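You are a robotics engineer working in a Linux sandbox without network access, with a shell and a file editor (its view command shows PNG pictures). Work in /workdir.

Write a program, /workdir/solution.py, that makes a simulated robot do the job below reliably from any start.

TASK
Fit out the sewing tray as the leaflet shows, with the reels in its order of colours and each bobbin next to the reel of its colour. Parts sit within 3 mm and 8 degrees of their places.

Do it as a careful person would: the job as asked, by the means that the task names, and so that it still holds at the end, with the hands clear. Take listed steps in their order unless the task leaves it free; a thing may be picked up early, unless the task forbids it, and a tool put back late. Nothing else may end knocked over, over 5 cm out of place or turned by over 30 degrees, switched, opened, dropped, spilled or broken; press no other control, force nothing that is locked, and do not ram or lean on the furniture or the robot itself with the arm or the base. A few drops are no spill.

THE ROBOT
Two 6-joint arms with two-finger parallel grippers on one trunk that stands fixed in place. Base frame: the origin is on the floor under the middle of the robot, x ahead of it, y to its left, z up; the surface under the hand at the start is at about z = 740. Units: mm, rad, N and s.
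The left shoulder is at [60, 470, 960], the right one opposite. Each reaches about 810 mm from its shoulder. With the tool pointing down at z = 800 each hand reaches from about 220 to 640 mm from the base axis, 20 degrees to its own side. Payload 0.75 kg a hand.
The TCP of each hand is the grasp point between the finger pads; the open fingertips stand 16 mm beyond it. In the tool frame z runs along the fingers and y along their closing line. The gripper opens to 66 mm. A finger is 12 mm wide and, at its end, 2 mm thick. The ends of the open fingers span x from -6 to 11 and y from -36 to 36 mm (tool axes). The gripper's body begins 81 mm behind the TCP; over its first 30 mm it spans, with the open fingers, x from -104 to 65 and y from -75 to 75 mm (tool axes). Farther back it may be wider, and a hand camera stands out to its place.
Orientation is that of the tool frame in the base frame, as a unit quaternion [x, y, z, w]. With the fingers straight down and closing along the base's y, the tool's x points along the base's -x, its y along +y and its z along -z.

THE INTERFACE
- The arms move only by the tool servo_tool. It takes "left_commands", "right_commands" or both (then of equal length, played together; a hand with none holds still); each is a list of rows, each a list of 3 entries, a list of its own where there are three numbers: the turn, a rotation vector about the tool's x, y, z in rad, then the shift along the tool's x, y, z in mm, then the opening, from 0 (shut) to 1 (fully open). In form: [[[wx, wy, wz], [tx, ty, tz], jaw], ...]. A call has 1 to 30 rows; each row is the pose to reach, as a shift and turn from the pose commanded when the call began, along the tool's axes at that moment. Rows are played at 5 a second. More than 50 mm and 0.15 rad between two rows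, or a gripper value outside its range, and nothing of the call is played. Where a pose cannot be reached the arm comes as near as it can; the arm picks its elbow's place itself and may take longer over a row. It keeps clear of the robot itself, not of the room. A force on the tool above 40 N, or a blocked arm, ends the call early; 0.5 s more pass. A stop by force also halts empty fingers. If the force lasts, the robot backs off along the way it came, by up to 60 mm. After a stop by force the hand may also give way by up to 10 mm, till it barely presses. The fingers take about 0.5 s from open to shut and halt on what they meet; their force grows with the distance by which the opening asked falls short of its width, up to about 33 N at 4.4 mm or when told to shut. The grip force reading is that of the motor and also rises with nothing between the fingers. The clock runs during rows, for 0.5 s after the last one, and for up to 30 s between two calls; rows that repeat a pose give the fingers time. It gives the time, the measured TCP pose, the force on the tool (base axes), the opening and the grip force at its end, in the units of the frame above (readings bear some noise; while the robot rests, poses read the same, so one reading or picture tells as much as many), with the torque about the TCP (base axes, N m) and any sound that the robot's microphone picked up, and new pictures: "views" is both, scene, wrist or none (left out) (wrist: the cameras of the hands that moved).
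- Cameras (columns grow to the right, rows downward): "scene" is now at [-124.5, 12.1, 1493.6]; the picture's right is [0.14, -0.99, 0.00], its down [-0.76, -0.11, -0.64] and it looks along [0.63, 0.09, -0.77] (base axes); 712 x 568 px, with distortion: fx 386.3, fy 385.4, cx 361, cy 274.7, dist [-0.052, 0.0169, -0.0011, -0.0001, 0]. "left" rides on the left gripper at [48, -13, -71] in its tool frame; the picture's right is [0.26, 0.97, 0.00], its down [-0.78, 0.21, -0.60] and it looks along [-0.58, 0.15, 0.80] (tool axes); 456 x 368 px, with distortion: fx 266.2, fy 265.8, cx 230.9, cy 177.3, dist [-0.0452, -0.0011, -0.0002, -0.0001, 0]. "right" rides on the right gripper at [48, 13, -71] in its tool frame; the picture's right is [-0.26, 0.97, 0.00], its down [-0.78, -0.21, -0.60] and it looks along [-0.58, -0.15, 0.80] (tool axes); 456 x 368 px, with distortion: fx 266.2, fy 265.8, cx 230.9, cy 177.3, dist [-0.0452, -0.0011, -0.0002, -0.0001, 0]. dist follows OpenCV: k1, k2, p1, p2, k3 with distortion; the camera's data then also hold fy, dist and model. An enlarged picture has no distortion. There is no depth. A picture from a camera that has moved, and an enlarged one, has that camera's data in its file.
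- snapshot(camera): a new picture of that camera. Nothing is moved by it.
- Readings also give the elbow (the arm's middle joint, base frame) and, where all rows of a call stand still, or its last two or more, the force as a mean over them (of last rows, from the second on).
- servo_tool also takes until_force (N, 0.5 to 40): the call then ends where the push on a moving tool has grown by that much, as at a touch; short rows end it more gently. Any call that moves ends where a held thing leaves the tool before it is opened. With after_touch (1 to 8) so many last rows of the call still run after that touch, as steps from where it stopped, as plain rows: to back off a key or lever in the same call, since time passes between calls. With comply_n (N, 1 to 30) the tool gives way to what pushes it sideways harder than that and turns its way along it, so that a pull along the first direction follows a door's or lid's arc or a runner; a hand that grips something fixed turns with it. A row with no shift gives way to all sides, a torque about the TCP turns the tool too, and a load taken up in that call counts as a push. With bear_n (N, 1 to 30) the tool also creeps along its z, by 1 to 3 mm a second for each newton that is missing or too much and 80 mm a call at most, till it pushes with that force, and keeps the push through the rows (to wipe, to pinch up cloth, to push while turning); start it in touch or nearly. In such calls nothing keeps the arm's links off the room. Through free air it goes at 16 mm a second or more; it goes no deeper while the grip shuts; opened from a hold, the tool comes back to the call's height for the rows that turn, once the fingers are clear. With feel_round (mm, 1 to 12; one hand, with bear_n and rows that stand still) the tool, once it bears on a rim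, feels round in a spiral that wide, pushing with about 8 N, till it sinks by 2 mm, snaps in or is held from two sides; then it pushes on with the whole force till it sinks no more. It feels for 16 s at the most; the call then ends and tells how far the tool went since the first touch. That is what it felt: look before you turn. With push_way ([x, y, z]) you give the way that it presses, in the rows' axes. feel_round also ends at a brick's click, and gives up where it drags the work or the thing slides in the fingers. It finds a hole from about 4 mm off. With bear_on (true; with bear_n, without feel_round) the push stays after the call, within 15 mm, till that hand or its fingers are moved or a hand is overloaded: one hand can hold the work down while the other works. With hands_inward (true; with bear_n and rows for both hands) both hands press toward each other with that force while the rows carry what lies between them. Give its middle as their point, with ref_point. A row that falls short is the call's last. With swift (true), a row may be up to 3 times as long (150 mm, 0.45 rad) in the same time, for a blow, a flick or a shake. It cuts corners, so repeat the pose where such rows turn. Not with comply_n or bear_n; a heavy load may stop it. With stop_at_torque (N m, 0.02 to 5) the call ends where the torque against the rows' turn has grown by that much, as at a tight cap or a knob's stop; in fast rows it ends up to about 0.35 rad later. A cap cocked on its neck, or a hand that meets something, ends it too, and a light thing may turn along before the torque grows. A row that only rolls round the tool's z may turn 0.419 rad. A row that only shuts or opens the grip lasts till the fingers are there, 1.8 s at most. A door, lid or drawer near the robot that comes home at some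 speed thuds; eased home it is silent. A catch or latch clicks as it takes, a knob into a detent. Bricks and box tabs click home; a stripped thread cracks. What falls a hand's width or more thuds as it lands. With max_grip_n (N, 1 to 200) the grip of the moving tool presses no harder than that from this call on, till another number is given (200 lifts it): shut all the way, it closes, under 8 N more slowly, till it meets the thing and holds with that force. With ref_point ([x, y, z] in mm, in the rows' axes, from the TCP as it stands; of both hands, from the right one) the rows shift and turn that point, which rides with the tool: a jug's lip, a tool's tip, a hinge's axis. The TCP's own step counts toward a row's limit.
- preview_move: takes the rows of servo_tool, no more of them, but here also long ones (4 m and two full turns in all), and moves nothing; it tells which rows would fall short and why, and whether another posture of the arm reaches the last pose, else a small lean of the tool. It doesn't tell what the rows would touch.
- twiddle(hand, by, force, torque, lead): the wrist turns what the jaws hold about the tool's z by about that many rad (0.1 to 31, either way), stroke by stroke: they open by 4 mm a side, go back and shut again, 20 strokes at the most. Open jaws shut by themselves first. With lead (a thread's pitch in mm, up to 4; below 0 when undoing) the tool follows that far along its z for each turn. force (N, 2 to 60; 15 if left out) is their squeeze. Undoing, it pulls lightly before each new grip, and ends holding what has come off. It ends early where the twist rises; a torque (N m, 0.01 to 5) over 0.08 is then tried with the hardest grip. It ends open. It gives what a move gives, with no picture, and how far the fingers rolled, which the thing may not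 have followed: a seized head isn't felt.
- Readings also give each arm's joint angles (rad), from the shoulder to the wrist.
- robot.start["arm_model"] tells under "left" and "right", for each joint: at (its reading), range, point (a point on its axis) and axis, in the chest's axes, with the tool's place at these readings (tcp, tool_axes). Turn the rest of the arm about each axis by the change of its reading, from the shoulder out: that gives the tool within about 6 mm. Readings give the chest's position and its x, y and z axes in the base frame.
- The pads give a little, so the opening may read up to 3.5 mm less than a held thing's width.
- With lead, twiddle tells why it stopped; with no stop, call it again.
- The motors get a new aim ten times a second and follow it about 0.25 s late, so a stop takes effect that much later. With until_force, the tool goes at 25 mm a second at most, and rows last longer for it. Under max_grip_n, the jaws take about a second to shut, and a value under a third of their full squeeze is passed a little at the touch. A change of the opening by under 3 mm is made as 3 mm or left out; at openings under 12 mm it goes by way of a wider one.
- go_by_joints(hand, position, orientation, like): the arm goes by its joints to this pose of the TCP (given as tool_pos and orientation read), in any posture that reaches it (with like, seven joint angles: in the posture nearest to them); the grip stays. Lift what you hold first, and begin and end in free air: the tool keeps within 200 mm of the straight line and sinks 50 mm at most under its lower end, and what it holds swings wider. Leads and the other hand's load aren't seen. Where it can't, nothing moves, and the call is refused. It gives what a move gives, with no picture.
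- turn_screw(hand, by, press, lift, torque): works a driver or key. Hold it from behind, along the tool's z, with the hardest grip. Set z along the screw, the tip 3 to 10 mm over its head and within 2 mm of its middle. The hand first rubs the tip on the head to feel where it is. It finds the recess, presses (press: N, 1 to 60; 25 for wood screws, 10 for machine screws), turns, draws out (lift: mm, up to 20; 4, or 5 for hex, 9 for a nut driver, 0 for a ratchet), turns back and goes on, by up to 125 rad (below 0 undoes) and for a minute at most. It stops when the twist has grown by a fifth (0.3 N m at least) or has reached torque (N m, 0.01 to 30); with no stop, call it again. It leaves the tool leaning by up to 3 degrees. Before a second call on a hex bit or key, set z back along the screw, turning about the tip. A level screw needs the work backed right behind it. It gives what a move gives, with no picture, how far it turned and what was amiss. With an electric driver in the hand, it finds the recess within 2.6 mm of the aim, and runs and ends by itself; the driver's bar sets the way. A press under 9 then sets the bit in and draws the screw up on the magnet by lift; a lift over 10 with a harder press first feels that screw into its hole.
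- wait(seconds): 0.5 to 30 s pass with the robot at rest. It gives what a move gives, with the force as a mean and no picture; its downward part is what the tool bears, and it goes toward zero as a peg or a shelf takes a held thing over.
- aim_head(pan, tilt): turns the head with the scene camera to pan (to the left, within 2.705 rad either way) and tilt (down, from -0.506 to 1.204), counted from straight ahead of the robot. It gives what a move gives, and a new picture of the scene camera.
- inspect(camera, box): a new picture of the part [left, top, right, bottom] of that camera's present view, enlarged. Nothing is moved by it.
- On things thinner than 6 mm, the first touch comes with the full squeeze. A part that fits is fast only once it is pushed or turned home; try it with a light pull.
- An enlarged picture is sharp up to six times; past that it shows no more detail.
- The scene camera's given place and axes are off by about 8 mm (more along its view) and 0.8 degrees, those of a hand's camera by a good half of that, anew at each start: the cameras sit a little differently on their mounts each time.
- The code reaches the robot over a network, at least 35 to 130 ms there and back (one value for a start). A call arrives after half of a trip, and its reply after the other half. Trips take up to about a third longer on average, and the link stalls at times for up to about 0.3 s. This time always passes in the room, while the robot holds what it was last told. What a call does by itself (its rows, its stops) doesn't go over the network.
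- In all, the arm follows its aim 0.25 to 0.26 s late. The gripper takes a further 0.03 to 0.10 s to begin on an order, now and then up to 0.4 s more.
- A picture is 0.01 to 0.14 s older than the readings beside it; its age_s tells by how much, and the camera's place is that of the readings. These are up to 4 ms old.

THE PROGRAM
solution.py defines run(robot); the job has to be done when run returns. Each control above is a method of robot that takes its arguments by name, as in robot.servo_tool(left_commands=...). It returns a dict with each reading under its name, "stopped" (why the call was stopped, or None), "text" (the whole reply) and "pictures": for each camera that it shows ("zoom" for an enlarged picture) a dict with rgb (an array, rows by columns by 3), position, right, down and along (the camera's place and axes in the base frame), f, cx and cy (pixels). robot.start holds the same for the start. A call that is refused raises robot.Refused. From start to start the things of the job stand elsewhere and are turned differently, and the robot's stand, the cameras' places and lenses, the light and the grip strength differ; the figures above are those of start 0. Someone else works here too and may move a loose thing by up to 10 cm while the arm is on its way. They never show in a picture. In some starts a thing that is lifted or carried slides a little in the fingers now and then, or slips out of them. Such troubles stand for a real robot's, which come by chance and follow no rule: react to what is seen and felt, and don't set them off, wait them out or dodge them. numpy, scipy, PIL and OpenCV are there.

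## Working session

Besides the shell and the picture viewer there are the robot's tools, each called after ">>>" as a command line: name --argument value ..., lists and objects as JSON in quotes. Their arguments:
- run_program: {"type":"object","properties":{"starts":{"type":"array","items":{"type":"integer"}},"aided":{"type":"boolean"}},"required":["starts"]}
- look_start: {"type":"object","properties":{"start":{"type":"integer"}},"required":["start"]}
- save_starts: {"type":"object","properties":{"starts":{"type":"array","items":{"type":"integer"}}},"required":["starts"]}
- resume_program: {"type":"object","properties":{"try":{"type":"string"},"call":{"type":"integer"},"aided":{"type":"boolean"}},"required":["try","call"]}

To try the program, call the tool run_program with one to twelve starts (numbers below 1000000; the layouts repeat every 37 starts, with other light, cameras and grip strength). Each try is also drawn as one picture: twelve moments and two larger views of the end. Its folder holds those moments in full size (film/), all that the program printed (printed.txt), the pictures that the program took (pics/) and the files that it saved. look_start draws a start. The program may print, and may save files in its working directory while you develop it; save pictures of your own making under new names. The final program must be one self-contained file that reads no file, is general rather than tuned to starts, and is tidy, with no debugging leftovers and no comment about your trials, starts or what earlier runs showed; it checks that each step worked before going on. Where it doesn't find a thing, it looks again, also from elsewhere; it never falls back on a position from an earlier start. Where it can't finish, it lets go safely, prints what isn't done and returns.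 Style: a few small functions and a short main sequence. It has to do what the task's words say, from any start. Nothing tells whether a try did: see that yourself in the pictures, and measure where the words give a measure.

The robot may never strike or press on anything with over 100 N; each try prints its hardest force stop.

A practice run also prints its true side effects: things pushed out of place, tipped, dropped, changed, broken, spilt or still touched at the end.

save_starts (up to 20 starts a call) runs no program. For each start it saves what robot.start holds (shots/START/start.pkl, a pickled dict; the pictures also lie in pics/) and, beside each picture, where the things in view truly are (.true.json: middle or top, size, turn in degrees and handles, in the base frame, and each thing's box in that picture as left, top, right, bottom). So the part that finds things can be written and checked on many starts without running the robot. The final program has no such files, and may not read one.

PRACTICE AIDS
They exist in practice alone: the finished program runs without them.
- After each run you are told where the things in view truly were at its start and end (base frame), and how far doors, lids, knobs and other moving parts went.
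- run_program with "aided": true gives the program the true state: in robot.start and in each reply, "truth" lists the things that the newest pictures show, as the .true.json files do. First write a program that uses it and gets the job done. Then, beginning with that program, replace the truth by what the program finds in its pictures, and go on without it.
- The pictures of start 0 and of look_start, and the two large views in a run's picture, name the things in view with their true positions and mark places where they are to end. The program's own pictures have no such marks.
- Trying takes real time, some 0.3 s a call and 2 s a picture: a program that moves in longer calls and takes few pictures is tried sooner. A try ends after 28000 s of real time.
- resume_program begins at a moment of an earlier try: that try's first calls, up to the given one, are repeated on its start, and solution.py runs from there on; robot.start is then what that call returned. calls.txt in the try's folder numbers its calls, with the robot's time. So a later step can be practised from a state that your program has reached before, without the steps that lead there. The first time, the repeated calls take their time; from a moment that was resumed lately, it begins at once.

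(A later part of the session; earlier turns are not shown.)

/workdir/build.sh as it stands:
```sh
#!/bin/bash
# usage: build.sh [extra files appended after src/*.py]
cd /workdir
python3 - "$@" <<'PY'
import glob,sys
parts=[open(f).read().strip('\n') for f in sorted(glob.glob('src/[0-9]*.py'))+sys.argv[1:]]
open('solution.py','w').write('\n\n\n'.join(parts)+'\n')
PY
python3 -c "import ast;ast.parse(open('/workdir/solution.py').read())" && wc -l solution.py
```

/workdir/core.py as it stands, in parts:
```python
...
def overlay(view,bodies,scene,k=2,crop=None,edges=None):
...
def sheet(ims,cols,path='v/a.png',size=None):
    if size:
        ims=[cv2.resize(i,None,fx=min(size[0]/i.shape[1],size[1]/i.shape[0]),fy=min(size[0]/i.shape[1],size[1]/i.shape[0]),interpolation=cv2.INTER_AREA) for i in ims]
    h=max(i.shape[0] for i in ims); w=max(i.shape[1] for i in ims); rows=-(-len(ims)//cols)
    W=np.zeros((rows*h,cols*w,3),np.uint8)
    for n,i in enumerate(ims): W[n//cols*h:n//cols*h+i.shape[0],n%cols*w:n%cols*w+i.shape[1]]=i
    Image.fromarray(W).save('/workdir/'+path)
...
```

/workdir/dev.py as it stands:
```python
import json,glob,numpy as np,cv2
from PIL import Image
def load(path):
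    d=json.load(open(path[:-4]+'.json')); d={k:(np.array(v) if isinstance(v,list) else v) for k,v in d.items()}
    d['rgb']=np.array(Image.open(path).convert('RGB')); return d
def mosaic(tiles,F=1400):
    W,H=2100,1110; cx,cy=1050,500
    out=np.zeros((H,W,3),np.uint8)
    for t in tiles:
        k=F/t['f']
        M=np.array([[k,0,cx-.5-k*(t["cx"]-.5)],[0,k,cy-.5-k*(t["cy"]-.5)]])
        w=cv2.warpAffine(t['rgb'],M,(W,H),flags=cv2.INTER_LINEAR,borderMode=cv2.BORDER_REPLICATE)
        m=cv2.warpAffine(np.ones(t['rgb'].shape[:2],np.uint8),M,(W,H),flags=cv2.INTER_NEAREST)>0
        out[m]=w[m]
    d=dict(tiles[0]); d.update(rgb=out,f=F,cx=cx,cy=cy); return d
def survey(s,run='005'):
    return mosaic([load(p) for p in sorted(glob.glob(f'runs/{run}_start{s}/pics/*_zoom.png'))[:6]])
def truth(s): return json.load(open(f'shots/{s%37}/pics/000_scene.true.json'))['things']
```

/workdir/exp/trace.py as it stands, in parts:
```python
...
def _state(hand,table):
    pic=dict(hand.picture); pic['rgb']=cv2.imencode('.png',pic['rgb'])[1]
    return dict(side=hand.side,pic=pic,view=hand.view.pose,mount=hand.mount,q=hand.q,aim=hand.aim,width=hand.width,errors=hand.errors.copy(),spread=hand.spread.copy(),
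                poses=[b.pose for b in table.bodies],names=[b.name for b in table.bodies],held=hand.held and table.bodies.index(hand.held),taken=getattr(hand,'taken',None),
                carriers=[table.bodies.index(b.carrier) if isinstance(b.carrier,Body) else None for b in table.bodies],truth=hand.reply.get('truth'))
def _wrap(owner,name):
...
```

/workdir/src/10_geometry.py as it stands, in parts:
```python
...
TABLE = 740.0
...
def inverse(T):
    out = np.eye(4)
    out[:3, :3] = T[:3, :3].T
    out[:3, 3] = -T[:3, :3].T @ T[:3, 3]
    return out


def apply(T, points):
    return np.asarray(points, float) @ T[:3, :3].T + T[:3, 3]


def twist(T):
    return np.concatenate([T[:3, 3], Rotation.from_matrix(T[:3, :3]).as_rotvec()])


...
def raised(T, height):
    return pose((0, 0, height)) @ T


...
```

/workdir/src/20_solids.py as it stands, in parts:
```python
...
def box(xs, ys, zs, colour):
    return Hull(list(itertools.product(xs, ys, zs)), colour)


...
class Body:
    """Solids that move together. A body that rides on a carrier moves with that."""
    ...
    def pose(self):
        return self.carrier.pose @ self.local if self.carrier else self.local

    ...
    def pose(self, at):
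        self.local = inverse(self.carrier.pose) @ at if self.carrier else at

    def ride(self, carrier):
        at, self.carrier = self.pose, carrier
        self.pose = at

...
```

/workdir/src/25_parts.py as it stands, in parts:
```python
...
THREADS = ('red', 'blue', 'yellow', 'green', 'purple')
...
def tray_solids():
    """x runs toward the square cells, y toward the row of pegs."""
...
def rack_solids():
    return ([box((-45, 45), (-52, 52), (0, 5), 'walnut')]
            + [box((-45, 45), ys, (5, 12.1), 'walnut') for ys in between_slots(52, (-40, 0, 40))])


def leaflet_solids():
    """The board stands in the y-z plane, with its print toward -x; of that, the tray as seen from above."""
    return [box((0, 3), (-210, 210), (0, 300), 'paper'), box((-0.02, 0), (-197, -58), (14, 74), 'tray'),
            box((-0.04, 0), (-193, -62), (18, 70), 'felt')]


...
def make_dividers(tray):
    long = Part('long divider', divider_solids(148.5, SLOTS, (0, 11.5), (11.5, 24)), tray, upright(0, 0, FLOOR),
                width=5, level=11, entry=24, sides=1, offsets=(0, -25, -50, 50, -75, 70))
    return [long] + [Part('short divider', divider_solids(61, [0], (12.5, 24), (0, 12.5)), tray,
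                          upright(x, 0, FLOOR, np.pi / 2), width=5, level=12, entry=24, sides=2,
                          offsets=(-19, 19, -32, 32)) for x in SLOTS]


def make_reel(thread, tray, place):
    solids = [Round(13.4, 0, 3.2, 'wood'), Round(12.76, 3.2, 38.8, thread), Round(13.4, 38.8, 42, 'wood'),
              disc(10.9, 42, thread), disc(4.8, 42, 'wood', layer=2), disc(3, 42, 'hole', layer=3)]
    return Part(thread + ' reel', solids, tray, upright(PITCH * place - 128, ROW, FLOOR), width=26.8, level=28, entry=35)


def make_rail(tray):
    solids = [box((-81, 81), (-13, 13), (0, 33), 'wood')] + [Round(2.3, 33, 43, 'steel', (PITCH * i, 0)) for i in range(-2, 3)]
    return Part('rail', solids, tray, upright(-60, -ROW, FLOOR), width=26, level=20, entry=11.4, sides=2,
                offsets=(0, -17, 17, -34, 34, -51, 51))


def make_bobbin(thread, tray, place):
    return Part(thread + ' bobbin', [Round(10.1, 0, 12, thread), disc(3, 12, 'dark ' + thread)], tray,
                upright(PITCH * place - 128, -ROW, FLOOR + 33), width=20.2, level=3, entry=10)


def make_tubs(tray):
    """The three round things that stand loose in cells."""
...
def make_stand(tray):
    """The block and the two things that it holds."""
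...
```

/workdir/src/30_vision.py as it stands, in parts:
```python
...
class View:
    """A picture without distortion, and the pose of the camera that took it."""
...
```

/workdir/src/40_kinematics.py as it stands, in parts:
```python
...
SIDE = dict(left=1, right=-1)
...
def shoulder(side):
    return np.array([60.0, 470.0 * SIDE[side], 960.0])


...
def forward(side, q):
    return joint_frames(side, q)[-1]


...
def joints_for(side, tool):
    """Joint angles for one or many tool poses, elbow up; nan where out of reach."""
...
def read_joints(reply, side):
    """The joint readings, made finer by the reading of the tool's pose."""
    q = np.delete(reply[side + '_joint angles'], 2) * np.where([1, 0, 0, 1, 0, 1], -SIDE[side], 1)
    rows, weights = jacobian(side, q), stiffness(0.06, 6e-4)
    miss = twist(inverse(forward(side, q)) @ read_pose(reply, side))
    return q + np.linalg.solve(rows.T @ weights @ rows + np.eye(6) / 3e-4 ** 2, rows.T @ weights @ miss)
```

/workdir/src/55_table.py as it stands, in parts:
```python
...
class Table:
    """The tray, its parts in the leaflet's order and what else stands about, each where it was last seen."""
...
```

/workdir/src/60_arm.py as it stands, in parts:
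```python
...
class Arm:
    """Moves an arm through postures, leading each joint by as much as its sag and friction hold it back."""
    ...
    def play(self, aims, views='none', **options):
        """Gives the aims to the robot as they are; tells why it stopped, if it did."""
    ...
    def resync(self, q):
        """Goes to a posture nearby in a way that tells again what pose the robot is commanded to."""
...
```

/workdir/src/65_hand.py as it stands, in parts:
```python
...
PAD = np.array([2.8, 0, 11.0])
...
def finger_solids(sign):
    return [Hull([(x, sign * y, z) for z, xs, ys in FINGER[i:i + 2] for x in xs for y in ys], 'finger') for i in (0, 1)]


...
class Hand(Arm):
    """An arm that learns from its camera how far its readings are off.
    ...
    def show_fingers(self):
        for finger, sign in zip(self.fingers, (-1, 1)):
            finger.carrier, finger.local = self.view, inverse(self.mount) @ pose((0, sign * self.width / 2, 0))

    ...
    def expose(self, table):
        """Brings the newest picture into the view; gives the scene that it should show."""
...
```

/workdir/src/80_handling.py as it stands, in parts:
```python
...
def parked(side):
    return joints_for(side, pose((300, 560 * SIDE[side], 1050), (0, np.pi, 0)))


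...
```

View /workdir/runs/011_start0/film.png

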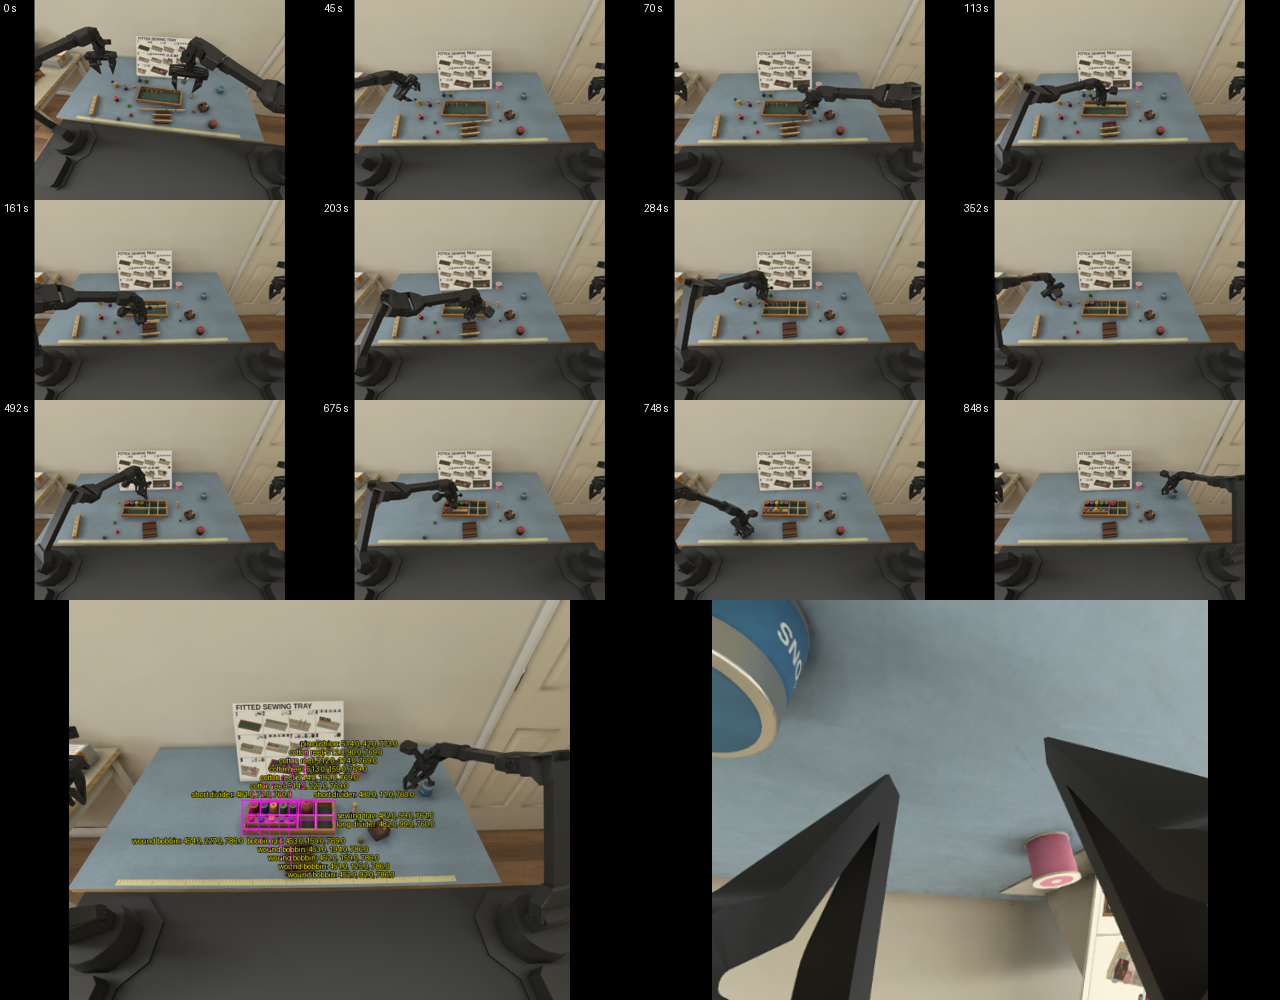

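```bash
cd /workdir && grep -E "PLAN|engage|down|STOP|SOUND" runs/011_start0/trace.txt | tail -n +12 | cut -c1-130; grep reach runs/011_start0/trace.txt | awk '{printf "%s/%s ",$4,$6}'; echo; grep held runs/011_start0/trace.txt | awk '{printf "%s ",$4}'; head -c 1500 runs/011_start0/calls.txt
```

```text
[135 202s]     engage short divider err -1.7 0.8 25.0 | 9 6 -2 F [-3.7  5.3  1.9] w 3.9
[137 205s]     engage short divider err 0.3 -0.5 21.8 | 2 3 -2 F [-0.7  0.9  2. ] w 3.9
[139 207s]     engage short divider err 0.7 -0.6 21.7 | 2 0 -4 F [-4.5  5.5  0.4] w 3.9
[141 210s]     down short divider err -0.7 0.3 2.2 | 1 3 -0 F [-6.5  9.1  1.5] w 3.9
[143 213s]     down short divider err -0.6 0.4 -0.0 | 3 2 -0 F [ 2.4 -3.2  8.3] w 3.9
[146 216s] PLAN red reel left tilt 0 cost 0.6 grip [ 0.   0.  33.7] 
[171 251s]     engage red reel err 0.8 0.4 29.3 | 2 -1 -1 F [ 0.5 -0.3  1.3] w 25.2
[173 254s]     down red reel err 0.4 0.1 0.2 | 0 -7 -0 F [-0.6  0.6 11.7] w 25.2
[176 257s] PLAN blue reel left tilt -10 cost 0.7 grip [ 0.    0.   34.48] 
[201 286s]     engage blue reel err -0.9 -0.3 29.7 | -2 5 4 F [-2.2  0.7  0.1] w 25.5
[203 290s]     down blue reel err -0.1 0.0 0.2 | 1 3 9 F [0.6 0.  5.9] w 25.5
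[206 294s] PLAN yellow reel left tilt 0 cost 0.6 grip [ 0.  -0.  33.7] 
[233 335s]     engage yellow reel err 0.1 -1.1 29.6 | -1 3 1 F [ 2.3 -0.7  2.3] w 25.2
[235 339s]     down yellow reel err 0.0 -1.0 0.2 | -7 -0 2 F [ 1.3 -0.2  9.4] w 25.2
[238 343s] PLAN green reel left tilt -10 cost 0.7 grip [-0.    0.   34.48] 
[266 391s]     engage green reel err -0.6 -0.3 29.9 | 4 -2 -2 F [-2.8  2.5  0.6] w 25.5
[268 395s]     down green reel err -0.1 0.0 0.4 | 4 1 -4 F [0.7 0.4 6.9] w 25.5
[271 399s] PLAN purple reel left tilt -10 cost 0.7 grip [ 0.    0.   34.48] 
[297 441s]     engage purple reel err 0.1 -1.2 32.2 | -6 5 -1 F [-3.   2.3  5.1] w 25.5
[299 446s]     down purple reel err -0.2 0.7 0.3 | 0 4 3 F [ 0.6 -1.5  1.9] w 25.5
[302 449s] PLAN rail left tilt -10 cost 0.7 grip [ 0.    0.   26.48] 
[327 483s]     engage rail err 0.6 0.3 7.1 | -2 1 1 F [-0.4  0.9 -0.2] w 25.2
[329 486s]     down rail err 0.1 0.0 -0.4 | -2 -1 2 F [-4.5  4.7  1.6] w 25.2
[332 490s] PLAN red bobbin left tilt -10 cost 2.1 grip [-0.    0.    9.48] 
[358 525s]     engage red bobbin err 1.0 1.0 9.3 | 5 -2 -2 F [-1.9  1.5  7.1] w 19.0
[360 529s]     engage red bobbin err -0.2 -0.6 5.3 | -0 -1 -3 F [ 1.5 -0.9  1.6] w 19.0
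[362 534s]     down red bobbin err 0.5 1.3 -0.3 | -0 3 -3 F [-6.4  4.3  3.3] w 19.0
[365 539s] PLAN blue bobbin left tilt 0 cost 2.1 grip [-0.   0.   8.7] 
[392 575s]     engage blue bobbin err -1.2 0.5 5.1 | -1 4 -0 F [ 0.6 -0.3  1.5] w 18.7
[394 580s]     down blue bobbin err -1.0 0.6 -0.7 | 2 1 0 F [0.4 0.3 9.3] w 18.7
[397 587s] PLAN yellow bobbin left tilt 0 cost 2.1 grip [0.  0.  8.7] 
[422 619s]     engage yellow bobbin err 0.1 0.1 5.8 | -1 -4 -1 F [ 0.8 -0.6  1.5] w 18.7
[424 624s]     down yellow bobbin err 1.0 -0.6 -0.1 | -4 -5 -2 F [-5.   4.2  2. ] w 18.7
[427 628s] PLAN green bobbin left tilt -10 cost 2.1 grip [-0.    0.    9.48] 
[449 661s]     engage green bobbin err 0.1 0.8 5.9 | 2 -2 1 F [-0.4 -0.4  1.8] w 18.7
[451 666s]     down green bobbin err 0.1 0.7 -0.6 | 3 -3 -0 F [-0.6  1.   6.1] w 18.7
[454 670s] PLAN purple bobbin left tilt -10 cost 2.2 grip [-0.   -0.    9.48] 
[479 705s]     engage purple bobbin err 0.5 -0.3 5.7 | -2 -3 -3 F [ 1.3 -1.7  1.9] w 18.7
[481 710s]     down purple bobbin err 0.1 -0.3 -1.0 | -3 1 -1 F [ 1.6 -1.5  6.2] w 18.7
[484 714s] PLAN pincushion right tilt 30 cost 1.3 grip [ 0.   -0.   34.44] 
[512 755s]     engage pincushion err 2.3 -3.1 26.3 | -11 -11 1 F [-5.4 -6.9  0.3] w 44.5
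[514 759s]     engage pincushion err -4.6 4.3 12.9 | 10 9 -2 F [ 4.9  5.8 -3.7] w 44.5
[516 763s]     down pincushion err 4.1 -2.9 4.2 | -10 -11 -2 F [-4.8 -5.4  0.6] w 44.5
[518 769s]     down pincushion err 2.7 -0.5 1.8 | -3 -13 -3 F [ 5.1  8.7 -0.3] w 44.5
[520 773s]     down pincushion err 1.6 -2.5 3.7 | -3 -3 -3 F [-6.5 -7.4  0.8] w 44.5
[523 779s] PLAN canister right tilt 20 cost 0.9 grip [ 0.    0.   40.07] 
1/1.7 1/0.9 1/4.2 1/1.3 3/1.3 3/1.6 1/1.9 2/1.2 3/1.5 3/0.9 1/1.6 1/1.6 3/0.8 3/1.9 1/1.5 1/2.4 3/2.1 1/0.4 1/3.6 1/0.9 3/1.4 3/2.7 1/1.3 1/1.5 2/0.9 1/1.8 1/1.7 3/1.2 3/1.0 1/2.3 1/1.2 3/1.8 2/0.3 1/1.2 2/1.0 3/1.0 1/0.4 1/1.6 1/1.9 1/0.7 1/1.9 1/1.7 3/1.3 2/0.5 1/2.2 1/1.2 1/0.9 1/1.6 2/1.7 2/0.6 3/1.6 1/1.3 1/1.1 1/0.9 1/1.4 1/1.0 3/1.2 3/1.2 1/2.1 2/1.0 1/0.8 1/1.7 1/0.6 3/0.9 3/1.6 1/1.7 1/1.2 3/1.3 3/1.2 1/1.2 1/1.3 1/0.3 2/0.4 1/0.9 1/1.9 3/0.8 1/1.0 1/1.9 3/0.8 3/1.3 1/2.4 1/1.3 2/0.9 1/2.4 3/1.3 3/1.4 3/1.0 1/2.2 1/1.9 1/0.9 1/1.4 1/0.8 3/1.1 1/0.5 1/1.6 1/1.5 3/0.9 1/0.8 1/1.2 3/1.1 2/0.4 1/1.7 1/1.2 1/1.0 2/1.0 1/1.1 1/1.0 3/3.7 2/0.4 1/2.2 2/0.4 
0.82 0.85 0.87 0.89 0.89 0.95 0.94 0.95 0.74 0.68 0.69 0.70 0.69 0.92 0.72 0.75 0.72 0.73 0.74 0.75 0.91 0.92 0.87 0.84 0.80 0.80 0.83 0.91 0.90 0.91 0.92 0.90 0.68 0.69 0.65 0.66 0.72 0.91 0.88 0.89 0.88 0.89 0.90 0.91 0.91 0.91 0.88 0.75 0.76 0.68 0.65 0.62 0.52 0.45 0.50 0.57 0.61 0.58 0.76 0.77 0.78 0.80 0.70 0.57 0.51 0.53 0.50 0.51 0.62 0.58 0.59 0.72 0.58 0.66 0.61 0.64 0.75 0.59 0.50 0.48 0.42 0.44 0.32 0.29 0.23 0.20 1 1.7 s go_by_joints
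2 4.2 s go_by_joints
3 5.3 s aim_head
4 5.5 s inspect
5 5.7 s inspect
6 5.9 s inspect
7 6.3 s inspect
8 6.5 s inspect
9 6.7 s inspect
10 19.7 s servo_tool
11 19.8 s snapshot
12 25.1 s servo_tool
13 25.9 s servo_tool
14 26.0 s snapshot
15 30.9 s servo_tool
16 35.5 s servo_tool
17 39.6 s servo_tool
18 39.7 s snapshot
19 44.7 s servo_tool
20 49.3 s servo_tool
21 51.4 s servo_tool
22 56.0 s servo_tool
23 58.4 s servo_tool
24 58.5 s snapshot
25 63.7 s servo_tool
26 64.5 s servo_tool
27 64.6 s snapshot
28 69.6 s servo_tool
29 74.2 s servo_tool
30 78.0 s servo_tool
31 78.1 s snapshot
32 83.0 s servo_tool
33 87.6 s servo_tool
34 89.2 s servo_tool
35 94.0 s servo_tool
36 95.8 s servo_tool
37 95.8 s snapshot
38 98.2 s servo_tool
39 98.2 s snapshot
40 99.8 s servo_tool
41 99.9 s snapshot
42 101.5 s servo_tool
43 101.6 s snapshot
44 104.2 s servo_tool
45 106.9 s servo_tool
46 107.0 s snapshot
47 109.1 s servo_tool
48 109.2 s snapshot
49 110.7 s servo_tool
50 112.2 s servo_tool
51 113.4 s servo_tool
52 113.5 s snapshot
53 115.1 s servo_tool
54 116.5 s servo_tool
55 117.8 s servo_tool
56 119.2 s servo_tool
57 119.3 s snapshot
58 121.0 s servo_tool
59 121.0 s snapshot
60 122.9 s servo_tool
61 123.0 s snapshot
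62 124.7 s servo_tool
63 124.8 s snapshot
64 126.3 s servo_tool
65 126.4 s snapshot
66 127.9 s servo_tool
67 130.3 s servo_tool
68 130.4 s snapshot
69 135.5 s servo_tool
70 140.1 s servo_tool
71 143.5 s servo_tool
72 143.6 s snapshot
73 146.0 s servo_tool
74 147.4 
```

```bash
cd /workdir && cat > t26.py <<'E'
from core import *
import sys
def moves(run):
    L=pickle.load(open(f'runs/{run}/calls.pkl','rb')); A={}; Q={}; out=[]
    for n,(name,k,r) in enumerate(L,1):
        if name=='go_by_joints': h=k['hand']; A[h]=pose(k['position'],Rotation.from_quat(k['orientation']).as_rotvec())
        elif name=='servo_tool':
            h='left' if 'left_commands' in k else 'right'; c=k[h+'_commands'][-1]; a0=A[h]; A[h]=A[h]@pose(c[1],c[0])
            out.append(dict(n=n,h=h,u0=joints_for(h,a0),u=joints_for(h,A[h]),q0=Q[h],q=read_joints(r,h),rows=len(k[h+'_commands']),t=r['clock'],A=A[h],F=r[h+'_wrist_force']))
        if 'left_tool_pos' in r:
            for h in SIDE: Q[h]=read_joints(r,h)
    return out,L
if __name__=='__main__':
    M,L=moves(sys.argv[1]); print(L[10][2].keys())
    f=lambda v:' '.join('%6.1f'%(1000*x) for x in v)
    for m in M:
        if any(int(a)<=m['n']<=int(b) for a,b in zip(sys.argv[2::2],sys.argv[3::2])): print(m['n'],'%2d'%m['rows'],'du',f(m['u']-m['u0']),' dq',f(m['q']-m['q0']),' u-q',f(m['u']-m['q']),' q2,4 %.2f %.2f'%(m['q'][2],m['q'][4]))
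E
python3 t26.py 011_start0 47 56 125 143 503 522
```

```text
dict_keys(['stopped', 'taken'])
47  6 du   -0.5   50.1   46.9   -6.7  -80.5   19.0  dq   -0.5   51.4   29.0   -1.0  -71.1   15.2  u-q    1.7   -6.5    1.4   -5.1   -3.3    7.0  q2,4 1.15 1.05
49  3 du   -3.4   20.4    5.8   -5.0  -27.2    8.0  dq   -3.0   21.8    3.7   -0.1  -24.7    5.8  u-q    1.3   -7.8    3.5   -9.9   -5.8    9.2  q2,4 1.16 1.02
50  4 du    4.9  -35.0    2.4   -4.7   -3.3    2.9  dq    5.1   -0.4    1.4  -11.0   -0.2    9.8  u-q    1.0  -42.4    4.5   -3.6   -8.8    2.3  q2,4 1.16 1.02
51  3 du   -4.7   -0.7    1.5    9.5   -3.1   -8.6  dq    0.0   -0.2   -0.1    2.4   -0.0    0.1  u-q   -3.7  -42.9    6.1    3.5  -11.9   -6.4  q2,4 1.16 1.02
53  4 du   -1.9   37.8    0.1    1.2   -2.8   -4.4  dq   -1.7    3.2    6.2   -0.2  -12.3    0.2  u-q   -3.8   -8.3   -0.0    4.9   -2.5  -10.9  q2,4 1.17 1.01
54  4 du   -0.6  -35.9  -22.9    1.3   16.8   -4.3  dq   -0.5   -0.5   -1.9    6.6    6.9   -7.3  u-q   -3.9  -43.7  -21.0   -0.4    7.4   -7.9  q2,4 1.16 1.02
55  3 du   -0.2   -0.3   -2.3  -12.6    0.6   14.0  dq   -1.1   -0.6   -0.5   -3.8   -0.1    5.2  u-q   -3.0  -43.4  -22.8   -9.2    8.2    0.8  q2,4 1.16 1.02
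56  4 du    6.1   46.4    0.9   -2.0  -25.4  -13.3  dq    2.5   12.4   -9.8  -11.8  -12.0   -5.3  u-q    0.6   -9.4  -12.2    0.7   -5.2   -7.2  q2,4 1.15 1.01
125  6 du    2.0   30.2   77.6   -5.8  -98.1   -9.6  dq   -0.3   37.7   48.5   -1.9  -83.8  -12.8  u-q    1.8  -15.5   18.2   -2.5  -16.7    1.2  q2,4 0.73 1.25
127  3 du    1.4    9.5   20.9   -0.7  -35.0    1.3  dq    1.3    4.6   32.4   -1.9  -45.5    1.7  u-q    2.0  -10.6    6.6   -1.3   -6.2    0.9  q2,4 0.76 1.21
128  4 du    0.6    2.1  -17.3    2.4    5.3   -2.3  dq    1.3    3.3   -1.5   -1.5    1.4    1.9  u-q    1.3  -11.8   -9.2    2.6   -2.3   -3.3  q2,4 0.76 1.21
129  4 du   -3.3  -34.2   -2.2    1.4    2.2   -1.6  dq    0.6    0.0   -8.7    1.5    5.2    0.3  u-q   -2.6  -46.1   -2.7    2.5   -5.3   -5.2  q2,4 0.75 1.21
131  4 du   -0.8   37.3   18.6    0.0   -7.0   -2.7  dq   -0.6    0.3   19.2    0.4  -13.8   -5.1  u-q   -2.8   -9.1   -3.4    2.2    1.4   -2.8  q2,4 0.77 1.20
132  4 du   -0.4    1.8  -24.7   -0.1   11.5    6.7  dq   -2.1    7.0  -18.5    1.9   17.5    3.2  u-q   -1.1  -14.3   -9.6    0.2   -4.5    0.7  q2,4 0.75 1.22
133  4 du    5.2  -39.1   18.3   -5.2   -8.9   -6.4  dq    1.1   -6.4   16.5   -2.1  -13.7   -6.9  u-q    3.0  -47.0   -7.8   -2.9    0.3    1.1  q2,4 0.77 1.20
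134  4 du    0.3   46.5  -20.3    4.5   -8.3    7.3  dq    1.9   -0.2   -2.5   -0.5  -12.6    5.0  u-q    1.4   -0.3  -25.6    2.1    4.6    3.5  q2,4 0.77 1.19
136  4 du   -6.3  -10.6   37.1    0.7   -9.0  -12.9  dq   -1.9    0.8    8.4    2.4   -1.0   -3.1  u-q   -3.1  -11.7    3.1    0.4   -3.3   -6.4  q2,4 0.78 1.19
138  3 du   -0.0    2.5   -5.0   -3.6    6.5   -0.9  dq   -0.0    0.9   -1.9   -2.2    4.8   -0.2  u-q   -3.1  -10.0    0.1   -1.1   -1.6   -7.1  q2,4 0.78 1.19
140  5 du    1.3   42.2  -26.6    4.9  -33.8   -2.9  dq   -0.2   36.5   -5.8    3.6  -33.5   -5.4  u-q   -1.6   -4.3  -20.8    0.2   -1.9   -4.6  q2,4 0.77 1.16
142  4 du   -0.2   -2.4   20.6   -4.3   -4.9    3.1  dq    0.2    1.0    6.1   -1.4  -10.1    0.6  u-q   -1.9   -7.8   -6.3   -2.7    3.3   -2.1  q2,4 0.78 1.15
503  6 du   -5.5   31.6   64.5    3.4 -100.3   -8.9  dq   -5.8   38.6   34.9    4.9  -89.8  -11.9  u-q   -3.5  -12.7   10.3    4.3  -14.6   -2.7  q2,4 0.73 0.87
505  3 du   -0.1    9.4   19.8    0.5  -32.4    4.6  dq   -2.1   11.0   16.2    3.9  -32.3    0.1  u-q   -1.5  -14.2   13.9    0.9  -14.6    1.8  q2,4 0.75 0.83
506  4 du    4.5  -36.6    5.2   -4.4   -2.6    2.6  dq   -0.0   -1.3   26.9   -0.0  -18.3   -0.3  u-q    3.0  -49.4   -7.8   -3.5    1.1    4.7  q2,4 0.78 0.82
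507  4 du    1.6   -1.6  -22.5   -2.5   10.6    3.1  dq    0.2    0.0   -9.4    0.0   10.5   -0.1  u-q    4.4  -51.0  -20.9   -6.0    1.2    7.9  q2,4 0.77 0.83
509  4 du    1.1   39.6   -9.9   -1.8    3.0    1.7  dq    2.3   -0.6   -5.1   -6.8   -1.8    5.7  u-q    3.1  -10.8  -25.7   -1.0    6.0    3.9  q2,4 0.76 0.82
510  3 du   -6.3    1.6   -5.5    9.5    4.3   -9.4  dq   -0.2    0.4   -2.4    3.6    1.4   -1.8  u-q   -2.9   -9.7  -28.9    4.9    8.9   -3.7  q2,4 0.76 0.83
511  3 du   -0.3   10.6   -0.1   -7.7  -22.2    9.0  dq   -1.6    8.5  -13.8   -0.6   -8.4   -1.5  u-q   -1.6   -7.6  -15.2   -2.1   -4.8    6.7  q2,4 0.75 0.82
513  4 du    8.0  -62.5   74.2   -3.2  -20.8    6.4  dq    1.6  -10.1   58.0   -3.2  -22.9    7.9  u-q    4.8  -60.0    1.0   -2.0   -2.7    5.2  q2,4 0.80 0.79
515  5 du   -1.7   94.5  -63.7   -2.9  -24.6   -0.9  dq   -0.0   48.6  -58.4    0.3  -17.3    0.0  u-q    3.1  -14.1   -4.3   -5.2  -10.0    4.3  q2,4 0.74 0.78
517  4 du   -7.2  -39.9   29.0   13.3    2.1  -12.1  dq   -0.1   -4.9   15.1    3.4   -5.4    0.4  u-q   -4.0  -49.1    9.6    4.7   -2.5   -8.1  q2,4 0.76 0.77
519  4 du    0.4   43.4  -38.8  -10.4   19.3    1.0  dq   -1.5    7.1  -23.4   -5.6   22.3   -1.4  u-q   -2.1  -12.8   -5.8   -0.1   -5.5   -5.7  q2,4 0.74 0.79
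521  3 du    0.0    0.0    0.0    0.0    0.0    0.0  dq   -0.3    0.1    0.5   -0.1   -1.5   -0.0  u-q   -1.8  -13.0   -6.3   -0.1   -4.0   -5.7  q2,4 0.74 0.79
522  9 du   -0.7 -126.2  -99.0   14.3  178.1  -12.2  dq   -1.7  -84.3  -91.1   15.9  169.6  -16.3  u-q   -0.8  -54.8  -14.2   -1.6    4.5   -1.6  q2,4 0.65 0.96
```

```bash
cd /workdir
cat > exp/e4.py <<'E'
import pickle
def run(robot):
    rng=np.random.default_rng(1); out=[]
    for side,az in (('left',0.0),('right',0.0)):
        a=Arm(robot,side); a.resync(parked(side)); band=np.array([2,18,10,1,1,1])*1e-3; sag=np.array([0,-25,-8,0,-4,0])*1e-3
        for r,tilt,roll in (((420,0,.5),(560,0,-1),(735,.87,0.1)) if side=='left' else ((500,.2,2),(670,.52,2.8),(710,.7,-.2))):
            T=pose(shoulder(side)*(1,1,0)+(r,0,TABLE+95))@pose(turn=(0,np.pi-tilt,0))@pose(turn=(0,0,roll))@pose(-PAD)
            a.play([joints_for(side,raised(T,20))+sag]*3)
            for v,(back,n) in enumerate((((0,15,30,0,-45,0),3),((5,15,30,4,-45,4),3),((8,30,50,6,-80,6),4),((5,8,16,4,-24,4),2))):
                back=np.array(back)*1e-3; way=np.sign(back)
                for k in range(8):
                    t=pose(rng.normal(0,.6,3))@T; q=joints_for(side,t); up=q-back+sag-way*band
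                    a.play([up,up]+list(np.linspace(q-back,q,n+1)+sag+way*band)+[q+sag+way*band]*2)
                    e=twist(forward(side,a.q)@pose(PAD)@inverse(t@pose(PAD))); e[:3]=apply(forward(side,a.q),PAD)-apply(t,PAD)
                    out.append(dict(r=r,v=v,k=k,e=e,miss=q-a.q,sag=sag.copy(),q=q,stop=a.reply['stopped'])); sag=sag+(1 if k==0 and v==0 else 0.6)*(q-a.q)
        a.play([parked(side)])
    pickle.dump(out,open('log.pkl','wb'))
E
./build.sh exp/e4.py
```

```text
1406 solution.py
```

>>> run_program --starts '[4]'

```text
start 4: the program ran to its end; ended at 490 s after 204 calls; force stops 0; side effects: none; picture: runs/012_start4/film.png
truly, at the start (base frame, mm): sewing tray middle [549.0, 20.0, 761.0], turned -94.0 degrees; long divider middle [367.0, 110.0, 757.0], turned -88.0 degrees; short divider middle [287.0, 107.0, 757.0], turned -88.0 degrees; short divider middle [327.0, 109.0, 757.0], turned -88.0 degrees; bobbin rail middle [320.0, 325.0, 761.0], turned -96.0 degrees; cotton reel middle [500.0, 275.0, 761.0], turned -90.0 degrees; wound bobbin middle [415.0, 249.0, 746.0], turned 58.0 degrees; cotton reel middle [635.0, 282.0, 761.0], turned -45.0 degrees; wound bobbin middle [568.0, 478.0, 746.0], turned -91.0 degrees; cotton reel middle [741.0, 318.0, 761.0], turned 45.0 degrees; wound bobbin middle [563.0, 369.0, 746.0], turned -167.0 degrees; cotton reel middle [438.0, 193.0, 761.0], turned -140.0 degrees; wound bobbin middle [427.0, 294.0, 746.0], turned -71.0 degrees; cotton reel middle [688.0, 242.0, 761.0], turned -30.0 degrees; wound bobbin middle [475.0, 421.0, 746.0], turned 98.0 degrees; pincushion middle [576.0, -219.0, 765.0], turned -142.0 degrees
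truly, at the end (base frame, mm): sewing tray middle [549.0, 20.0, 761.0], turned -94.0 degrees; long divider middle [367.0, 110.0, 757.0], turned -88.0 degrees; short divider middle [287.0, 107.0, 757.0], turned -88.0 degrees; short divider middle [327.0, 109.0, 757.0], turned -88.0 degrees; bobbin rail middle [320.0, 325.0, 761.0], turned -96.0 degrees; cotton reel middle [500.0, 275.0, 761.0], turned -90.0 degrees; wound bobbin middle [415.0, 249.0, 746.0], turned 58.0 degrees; cotton reel middle [635.0, 282.0, 761.0], turned -45.0 degrees; wound bobbin middle [568.0, 478.0, 746.0], turned -91.0 degrees; cotton reel middle [741.0, 318.0, 761.0], turned 45.0 degrees; wound bobbin middle [563.0, 369.0, 746.0], turned -167.0 degrees; cotton reel middle [438.0, 193.0, 761.0], turned -140.0 degrees; wound bobbin middle [427.0, 294.0, 746.0], turned -71.0 degrees; cotton reel middle [688.0, 242.0, 761.0], turned -30.0 degrees; wound bobbin middle [475.0, 421.0, 746.0], turned 98.0 degrees; pincushion middle [576.0, -219.0, 765.0], turned -142.0 degrees
```

```bash
cd /workdir && cat > t27.py <<'E'
from core import *
import sys
L=pickle.load(open(f'runs/{sys.argv[1]}/log.pkl','rb'))
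for r in sorted({l['r'] for l in L}):
    for v in sorted({l['v'] for l in L}):
        X=[l for l in L if l['r']==r and l['v']==v]; E=np.array([l['e'] for l in X]); k=np.r_[1,1,1,1e3,1e3,1e3]
        print(r,v,'first',(E[0]*k).round(1),'rms',(np.sqrt((E[1:]**2).mean(0))*k).round(2),'sag',(X[-1]['sag']*1e3).round(),[l['stop'] for l in X if l['stop']][:1])
E
python3 t27.py 012_start4
```

```text
420 0 first [ 1.2 -1.1  1.  -2.  -8.3  1.9] rms [0.73 0.88 0.35 2.19 1.87 2.94] sag [ -1. -20.  -9.   1.  -2.   0.] []
420 1 first [ 0.3  0.8  0.2 -4.4  0.5  2.3] rms [0.46 0.51 1.   1.83 1.41 4.6 ] sag [ -4. -23.  -6.   4.  -4.  -3.] []
420 2 first [-0.2  0.7 -1.3  7.3 -1.1 -5. ] rms [0.55 0.94 0.84 2.99 2.08 2.28] sag [ -3. -20.  -9.   5.  -1.  -1.] []
420 3 first [ 0.4 -0.2 -0.4  5.7 -0.8 -3.2] rms [1.1  0.99 0.75 0.89 1.54 3.71] sag [ -5. -23.  -5.   4.  -5.  -8.] []
500 0 first [ 0.8  0.1  0.6  1.2 -1.7  0.6] rms [0.68 0.49 0.59 2.97 3.65 0.98] sag [  1. -21. -12.  -1.   0.   5.] []
500 1 first [-0.5  0.8 -0.4  0.1 -3.7  1. ] rms [0.42 1.05 0.71 3.37 1.91 2.99] sag [ -1. -21. -12.  -4.  -1.   0.] []
500 2 first [ 0.3 -0.7  1.7 -2.9  1.4  1.9] rms [0.8  0.41 0.42 2.94 0.79 3.62] sag [  0. -22.  -7.   2.  -4.   2.] []
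500 3 first [ 0.4  0.  -0.7 -2.7  2.   2.3] rms [0.46 0.54 1.09 2.48 2.64 2.29] sag [ -0. -21. -12.   0.  -1.  -1.] []
560 0 first [-0.8 -0.9 -2.4  5.2  4.8 -3.4] rms [0.5  0.46 0.62 1.34 2.6  2.39] sag [ -2. -24. -11.   4.  -3.  -7.] []
560 1 first [ 0.1 -0.1 -0.1  6.7  3.1 -4.2] rms [0.66 0.36 0.81 3.1  3.36 0.57] sag [ -1. -27.  -7.   3.  -7.  -4.] []
560 2 first [-0.3  0.9  0.7 -4.9 -5.5 -0.3] rms [0.8  0.68 0.35 2.56 2.1  1.94] sag [ -0. -24. -11.   0.  -2.  -1.] []
560 3 first [ 0.   0.2 -2.9  2.1  4.8  1.7] rms [0.32 0.89 1.05 2.5  1.54 3.52] sag [ -2. -29.  -4.   2.  -6.  -1.] []
670 0 first [-0.5 -0.6 -2.7 -3.7  3.   0.6] rms [0.88 0.53 0.89 1.71 3.24 0.62] sag [  2. -25. -12.   1.  -4.  -1.] []
670 1 first [-1.4 -0.3  0.4  0.8  2.7 -0.7] rms [0.46 0.73 0.87 2.89 2.11 1.82] sag [ -0. -24. -15.   1.  -0.  -3.] []
670 2 first [-0.9  0.2  0.5 -2.5  1.8  3.8] rms [0.43 0.46 0.96 1.96 2.82 3.28] sag [  0. -25. -14.  -0.  -4.   2.] []
670 3 first [ 1.2 -1.1  0.6 -3.6 -2.4  2.8] rms [0.8  0.67 3.13 3.32 3.63 3.25] sag [  1. -26. -15.  -3.  -0.   4.] []
710 0 first [-0.4 -0.7 -0.8 -1.5  2.1 -2.1] rms [0.87 1.4  1.75 2.81 3.72 3.6 ] sag [  2. -25. -12.  -3.  -4.   3.] []
710 1 first [-1.7  0.2 -7.6 -3.5 11.1 -3.9] rms [0.66 0.7  2.12 0.7  2.81 2.22] sag [ -0. -26. -14.   2.  -4.  -2.] []
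710 2 first [-0.2 -0.4  0.3 -2.2 -3.1 -0.1] rms [0.89 0.38 1.21 0.79 3.66 1.16] sag [ -0. -27.  -7.   4.  -8.  -1.] []
710 3 first [-0.9  0.2 -5.1  0.4  1.9  1.5] rms [0.93 0.87 2.31 0.72 4.73 1.74] sag [  0. -30.  -8.   0.  -8.   3.] []
735 0 first [-0.4  0.8 -0.8  4.8  0.4  2.9] rms [0.49 0.97 1.6  2.   4.12 2.93] sag [ -1. -25. -14.   8.  -2. -10.] []
735 1 first [-1.1  1.5 -0.7  6.5  1.2  5.1] rms [0.63 0.97 1.34 2.1  1.94 2.87] sag [ -1. -28. -14.  -0.   0.  -2.] []
735 2 first [ 0.2 -0.5 -0.1 -1.5 -0.2  1.4] rms [0.48 0.5  1.42 1.09 2.66 1.37] sag [ -1. -24. -16.   3.  -2.  -5.] []
735 3 first [ 0.3  1.1 -1.   5.3  0.3 -3.8] rms [0.99 0.86 2.43 2.42 3.36 1.78] sag [ -0. -32.  -8.   6.  -9.  -7.] []
```

```bash
cd /workdir && cat > lk.py <<'E'
"""lk.py RUN n1 n2 ... : overlays of saved looks (n = after, -n = before, rn = raw)"""
from core import *
import sys
def restore(run,n,after=True):
    s0,s1=pickle.load(open(f'/workdir/runs/{run}/look{n:03d}.pkl','rb')); s=s1 if after else s0
    pic=dict(s0['pic']); pic['rgb']=cv2.imdecode(pic['rgb'],1)
    T=Table.__new__(Table); T.tray,T.rack,T.leaflet=Body('tray',tray_solids()),Body('rack',rack_solids()),Body('leaflet',leaflet_solids()); T.tape=Body('tape',[box((-10,10),(-500,500),(0,0.05),'tape')])
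    T.parts=make_dividers(T.tray)+[make_reel(t,T.tray,i) for i,t in enumerate(THREADS)]+[make_rail(T.tray)]+[make_bobbin(t,T.tray,i) for i,t in enumerate(THREADS)]+make_tubs(T.tray)+make_stand(T.tray)
    T.bodies=[T.tray,T.rack,T.leaflet,T.tape]+T.parts; pool=list(T.bodies); B=[]
    for name,at in zip(s['names'],s['poses']):
        b=next(b for b in pool if b.name==name); pool.remove(b); b.pose=at; B.append(b)
    for b,c in zip(B,s['carriers']):
        if c is not None: b.ride(B[c])
    h=Hand.__new__(Hand); h.side,h.q,h.width,h.errors,h.spread,h.mount,h.picture,h.taken=s['side'],s['q'],s['width'],s['errors'].copy(),s['spread'].copy(),s['mount'],pic,s['taken']
    h.view=View(pic,s['view']); h.fingers=[Body('finger',finger_solids(k),np.eye(4)) for k in(-1,1)]; h.show_fingers(); h.held=None
    if s['held']: h.held=B[s['held']]; h.held.ride(h.view)
    return h,T
if __name__=='__main__':
    ims=[]
    for a in sys.argv[2:]:
        h,T=restore(sys.argv[1],abs(int(a.strip('r'))),a[0]!='-'); sc=h.expose(T)
        im=overlay(h.view,[b for b in sc if b not in(T.tape,T.leaflet)],sc,2) if a[0]!='r' else cv2.resize((h.view.rgb/h.view.gain.mean()*1.15).clip(0,255).astype(np.uint8),None,fx=2,fy=2,interpolation=cv2.INTER_CUBIC)
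        cv2.putText(im,a,(5,25),0,0.9,(255,255,0),2); ims.append(im)
    n=len(ims); sheet(ims,2 if n<=4 else 3,size=(800,650) if n<=2 else (700,565) if n<=4 else (600,485))
E
grep -E "look|PLAN" runs/011_start0/trace.txt | tail -16 | cut -c1-170; grep -A14 "PLAN green bob" runs/011_start0/trace.txt | grep look | cut -c1-170
```

```text
[490 726s]   look 156 r corr 2.9 -1.2 -0.1 | 5 5 -5 pinp:0.66 blob:0.96
[492 728s]   look 157 r corr 0.5 0.0 1.0 | -1 -1 1 pinp:0.56 blob:0.93
[494 729s]   look 158 r corr -0.2 0.1 0.6 | 1 -1 0 pinp:0.52 blob:1.00
[498 732s]   look 159 r corr 0.2 0.2 0.3 | 0 -0 0 pinp:0.46 blob:0.95
[502 743s]   look 160 r corr 0.6 2.1 0.1 | 1 3 7 trat:0.95 lond:1.00 shod:0.84 shod:1.00 redr:0.75 blur:0.79 yelr:0.50 grer:0.90 purr:0.83 rair:0.90 yelb:0.20 greb:0.74
[504 746s]   look 161 r corr 0.4 0.2 0.2 | -0 1 1 trat:0.96 lond:0.99 shod:0.85 shod:1.00 redr:0.57 blur:0.72 yelr:0.51 grer:0.77 purr:0.87 rair:0.77 purb:0.30
[508 750s]   look 162 r corr -0.0 0.1 -0.2 | 0 0 1 trat:0.93 lond:0.96 shod:0.94 shod:0.99 redr:0.33 blur:0.62 yelr:0.77 grer:0.60 purr:0.80 rair:0.63 purb:0.45
[512 755s]   look 163 r corr 0.4 -0.0 0.2 | 1 1 -1 trat:0.89 lond:1.00 shod:0.90 shod:1.00 redr:0.41 blur:0.69 yelr:0.45 grer:0.80 purr:0.93 rair:0.66 purb:0.71
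[514 759s]   look 164 r corr -0.2 0.3 -0.2 | -1 0 2 trat:0.98 lond:0.98 shod:0.97 shod:1.00 redr:0.00 blur:0.47 yelr:0.56 grer:0.48 purr:0.83 rair:0.54 purb:0.61
[516 763s]   look 165 r corr 0.3 0.2 0.1 | 0 -0 1 trat:0.90 lond:0.97 shod:0.98 shod:1.00 blur:0.57 yelr:0.46 grer:0.52 purr:0.78 rair:0.65 purb:0.72
[518 769s]   look 166 r corr 0.1 -0.1 0.1 | 1 0 -0 trat:0.85 lond:0.98 shod:1.00 shod:0.99 blur:0.37 grer:0.59 purr:0.82 rair:0.76 purb:0.55
[520 773s]   look 167 r corr 0.2 0.2 0.1 | 0 0 -0 trat:0.89 lond:0.92 shod:0.96 shod:1.00 blur:0.52 yelr:0.46 grer:0.39 purr:0.90 rair:0.81 purb:0.83
[523 779s]   look 168 r corr -0.3 0.4 -0.1 | 2 -1 -0 trat:0.95 lond:1.00 shod:0.76 redr:0.76 blur:0.76 yelr:0.59 grer:0.83 purr:0.83 rair:0.35 yelb:0.46 pinp:0.39
[523 779s] PLAN canister right tilt 20 cost 0.9 grip [ 0.    0.   40.07] 
[525 782s]   look 169 r corr -0.1 -0.3 -0.9 | 1 -1 -1 canc:0.86 ribr:0.94
[528 784s]   look 170 r corr 0.0 0.0 0.0 | 0 0 0 canc:0.00 ribr:0.00
[430 633s]   look 136 l corr 0.0 0.3 -0.1 | -1 -2 0 trat:0.49 lond:0.95 redr:0.78 blur:0.81 rair:0.56 redb:0.60 greb:0.97
[432 635s]   look 137 l corr 0.0 0.4 -0.2 | 0 0 -1 trat:0.28 redb:1.00 greb:0.98
[434 636s]   look 138 l corr -0.0 0.2 0.2 | 0 0 -0 trat:0.29 greb:0.89
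[436 638s]   look 139 l corr 0.0 -0.0 0.1 | 0 0 0 trat:0.42 greb:0.89
[440 649s]   look 140 l corr -0.3 -0.4 -0.1 | -2 -4 2 trat:0.57 racr:0.86 lond:0.58 shod:0.83 redr:0.05 blur:0.78 yelr:0.68 grer:0.94 purr:0.83 rair:0.60 blub:0.52 yelb:0
[442 652s]   look 141 l corr -0.3 -0.2 0.1 | -0 -1 -0 trat:0.54 racr:0.84 lond:0.60 shod:0.88 redr:0.00 blur:0.53 yelr:0.70 grer:0.88 purr:0.85 rair:0.53 blub:0.46 yelb:0
[446 656s]   look 142 l corr 0.2 0.2 0.0 | -0 0 1 trat:0.45 racr:0.99 lond:0.59 shod:0.91 blur:0.24 yelr:0.70 grer:0.86 purr:0.77 rair:0.53 blub:0.28 yelb:0.30
```

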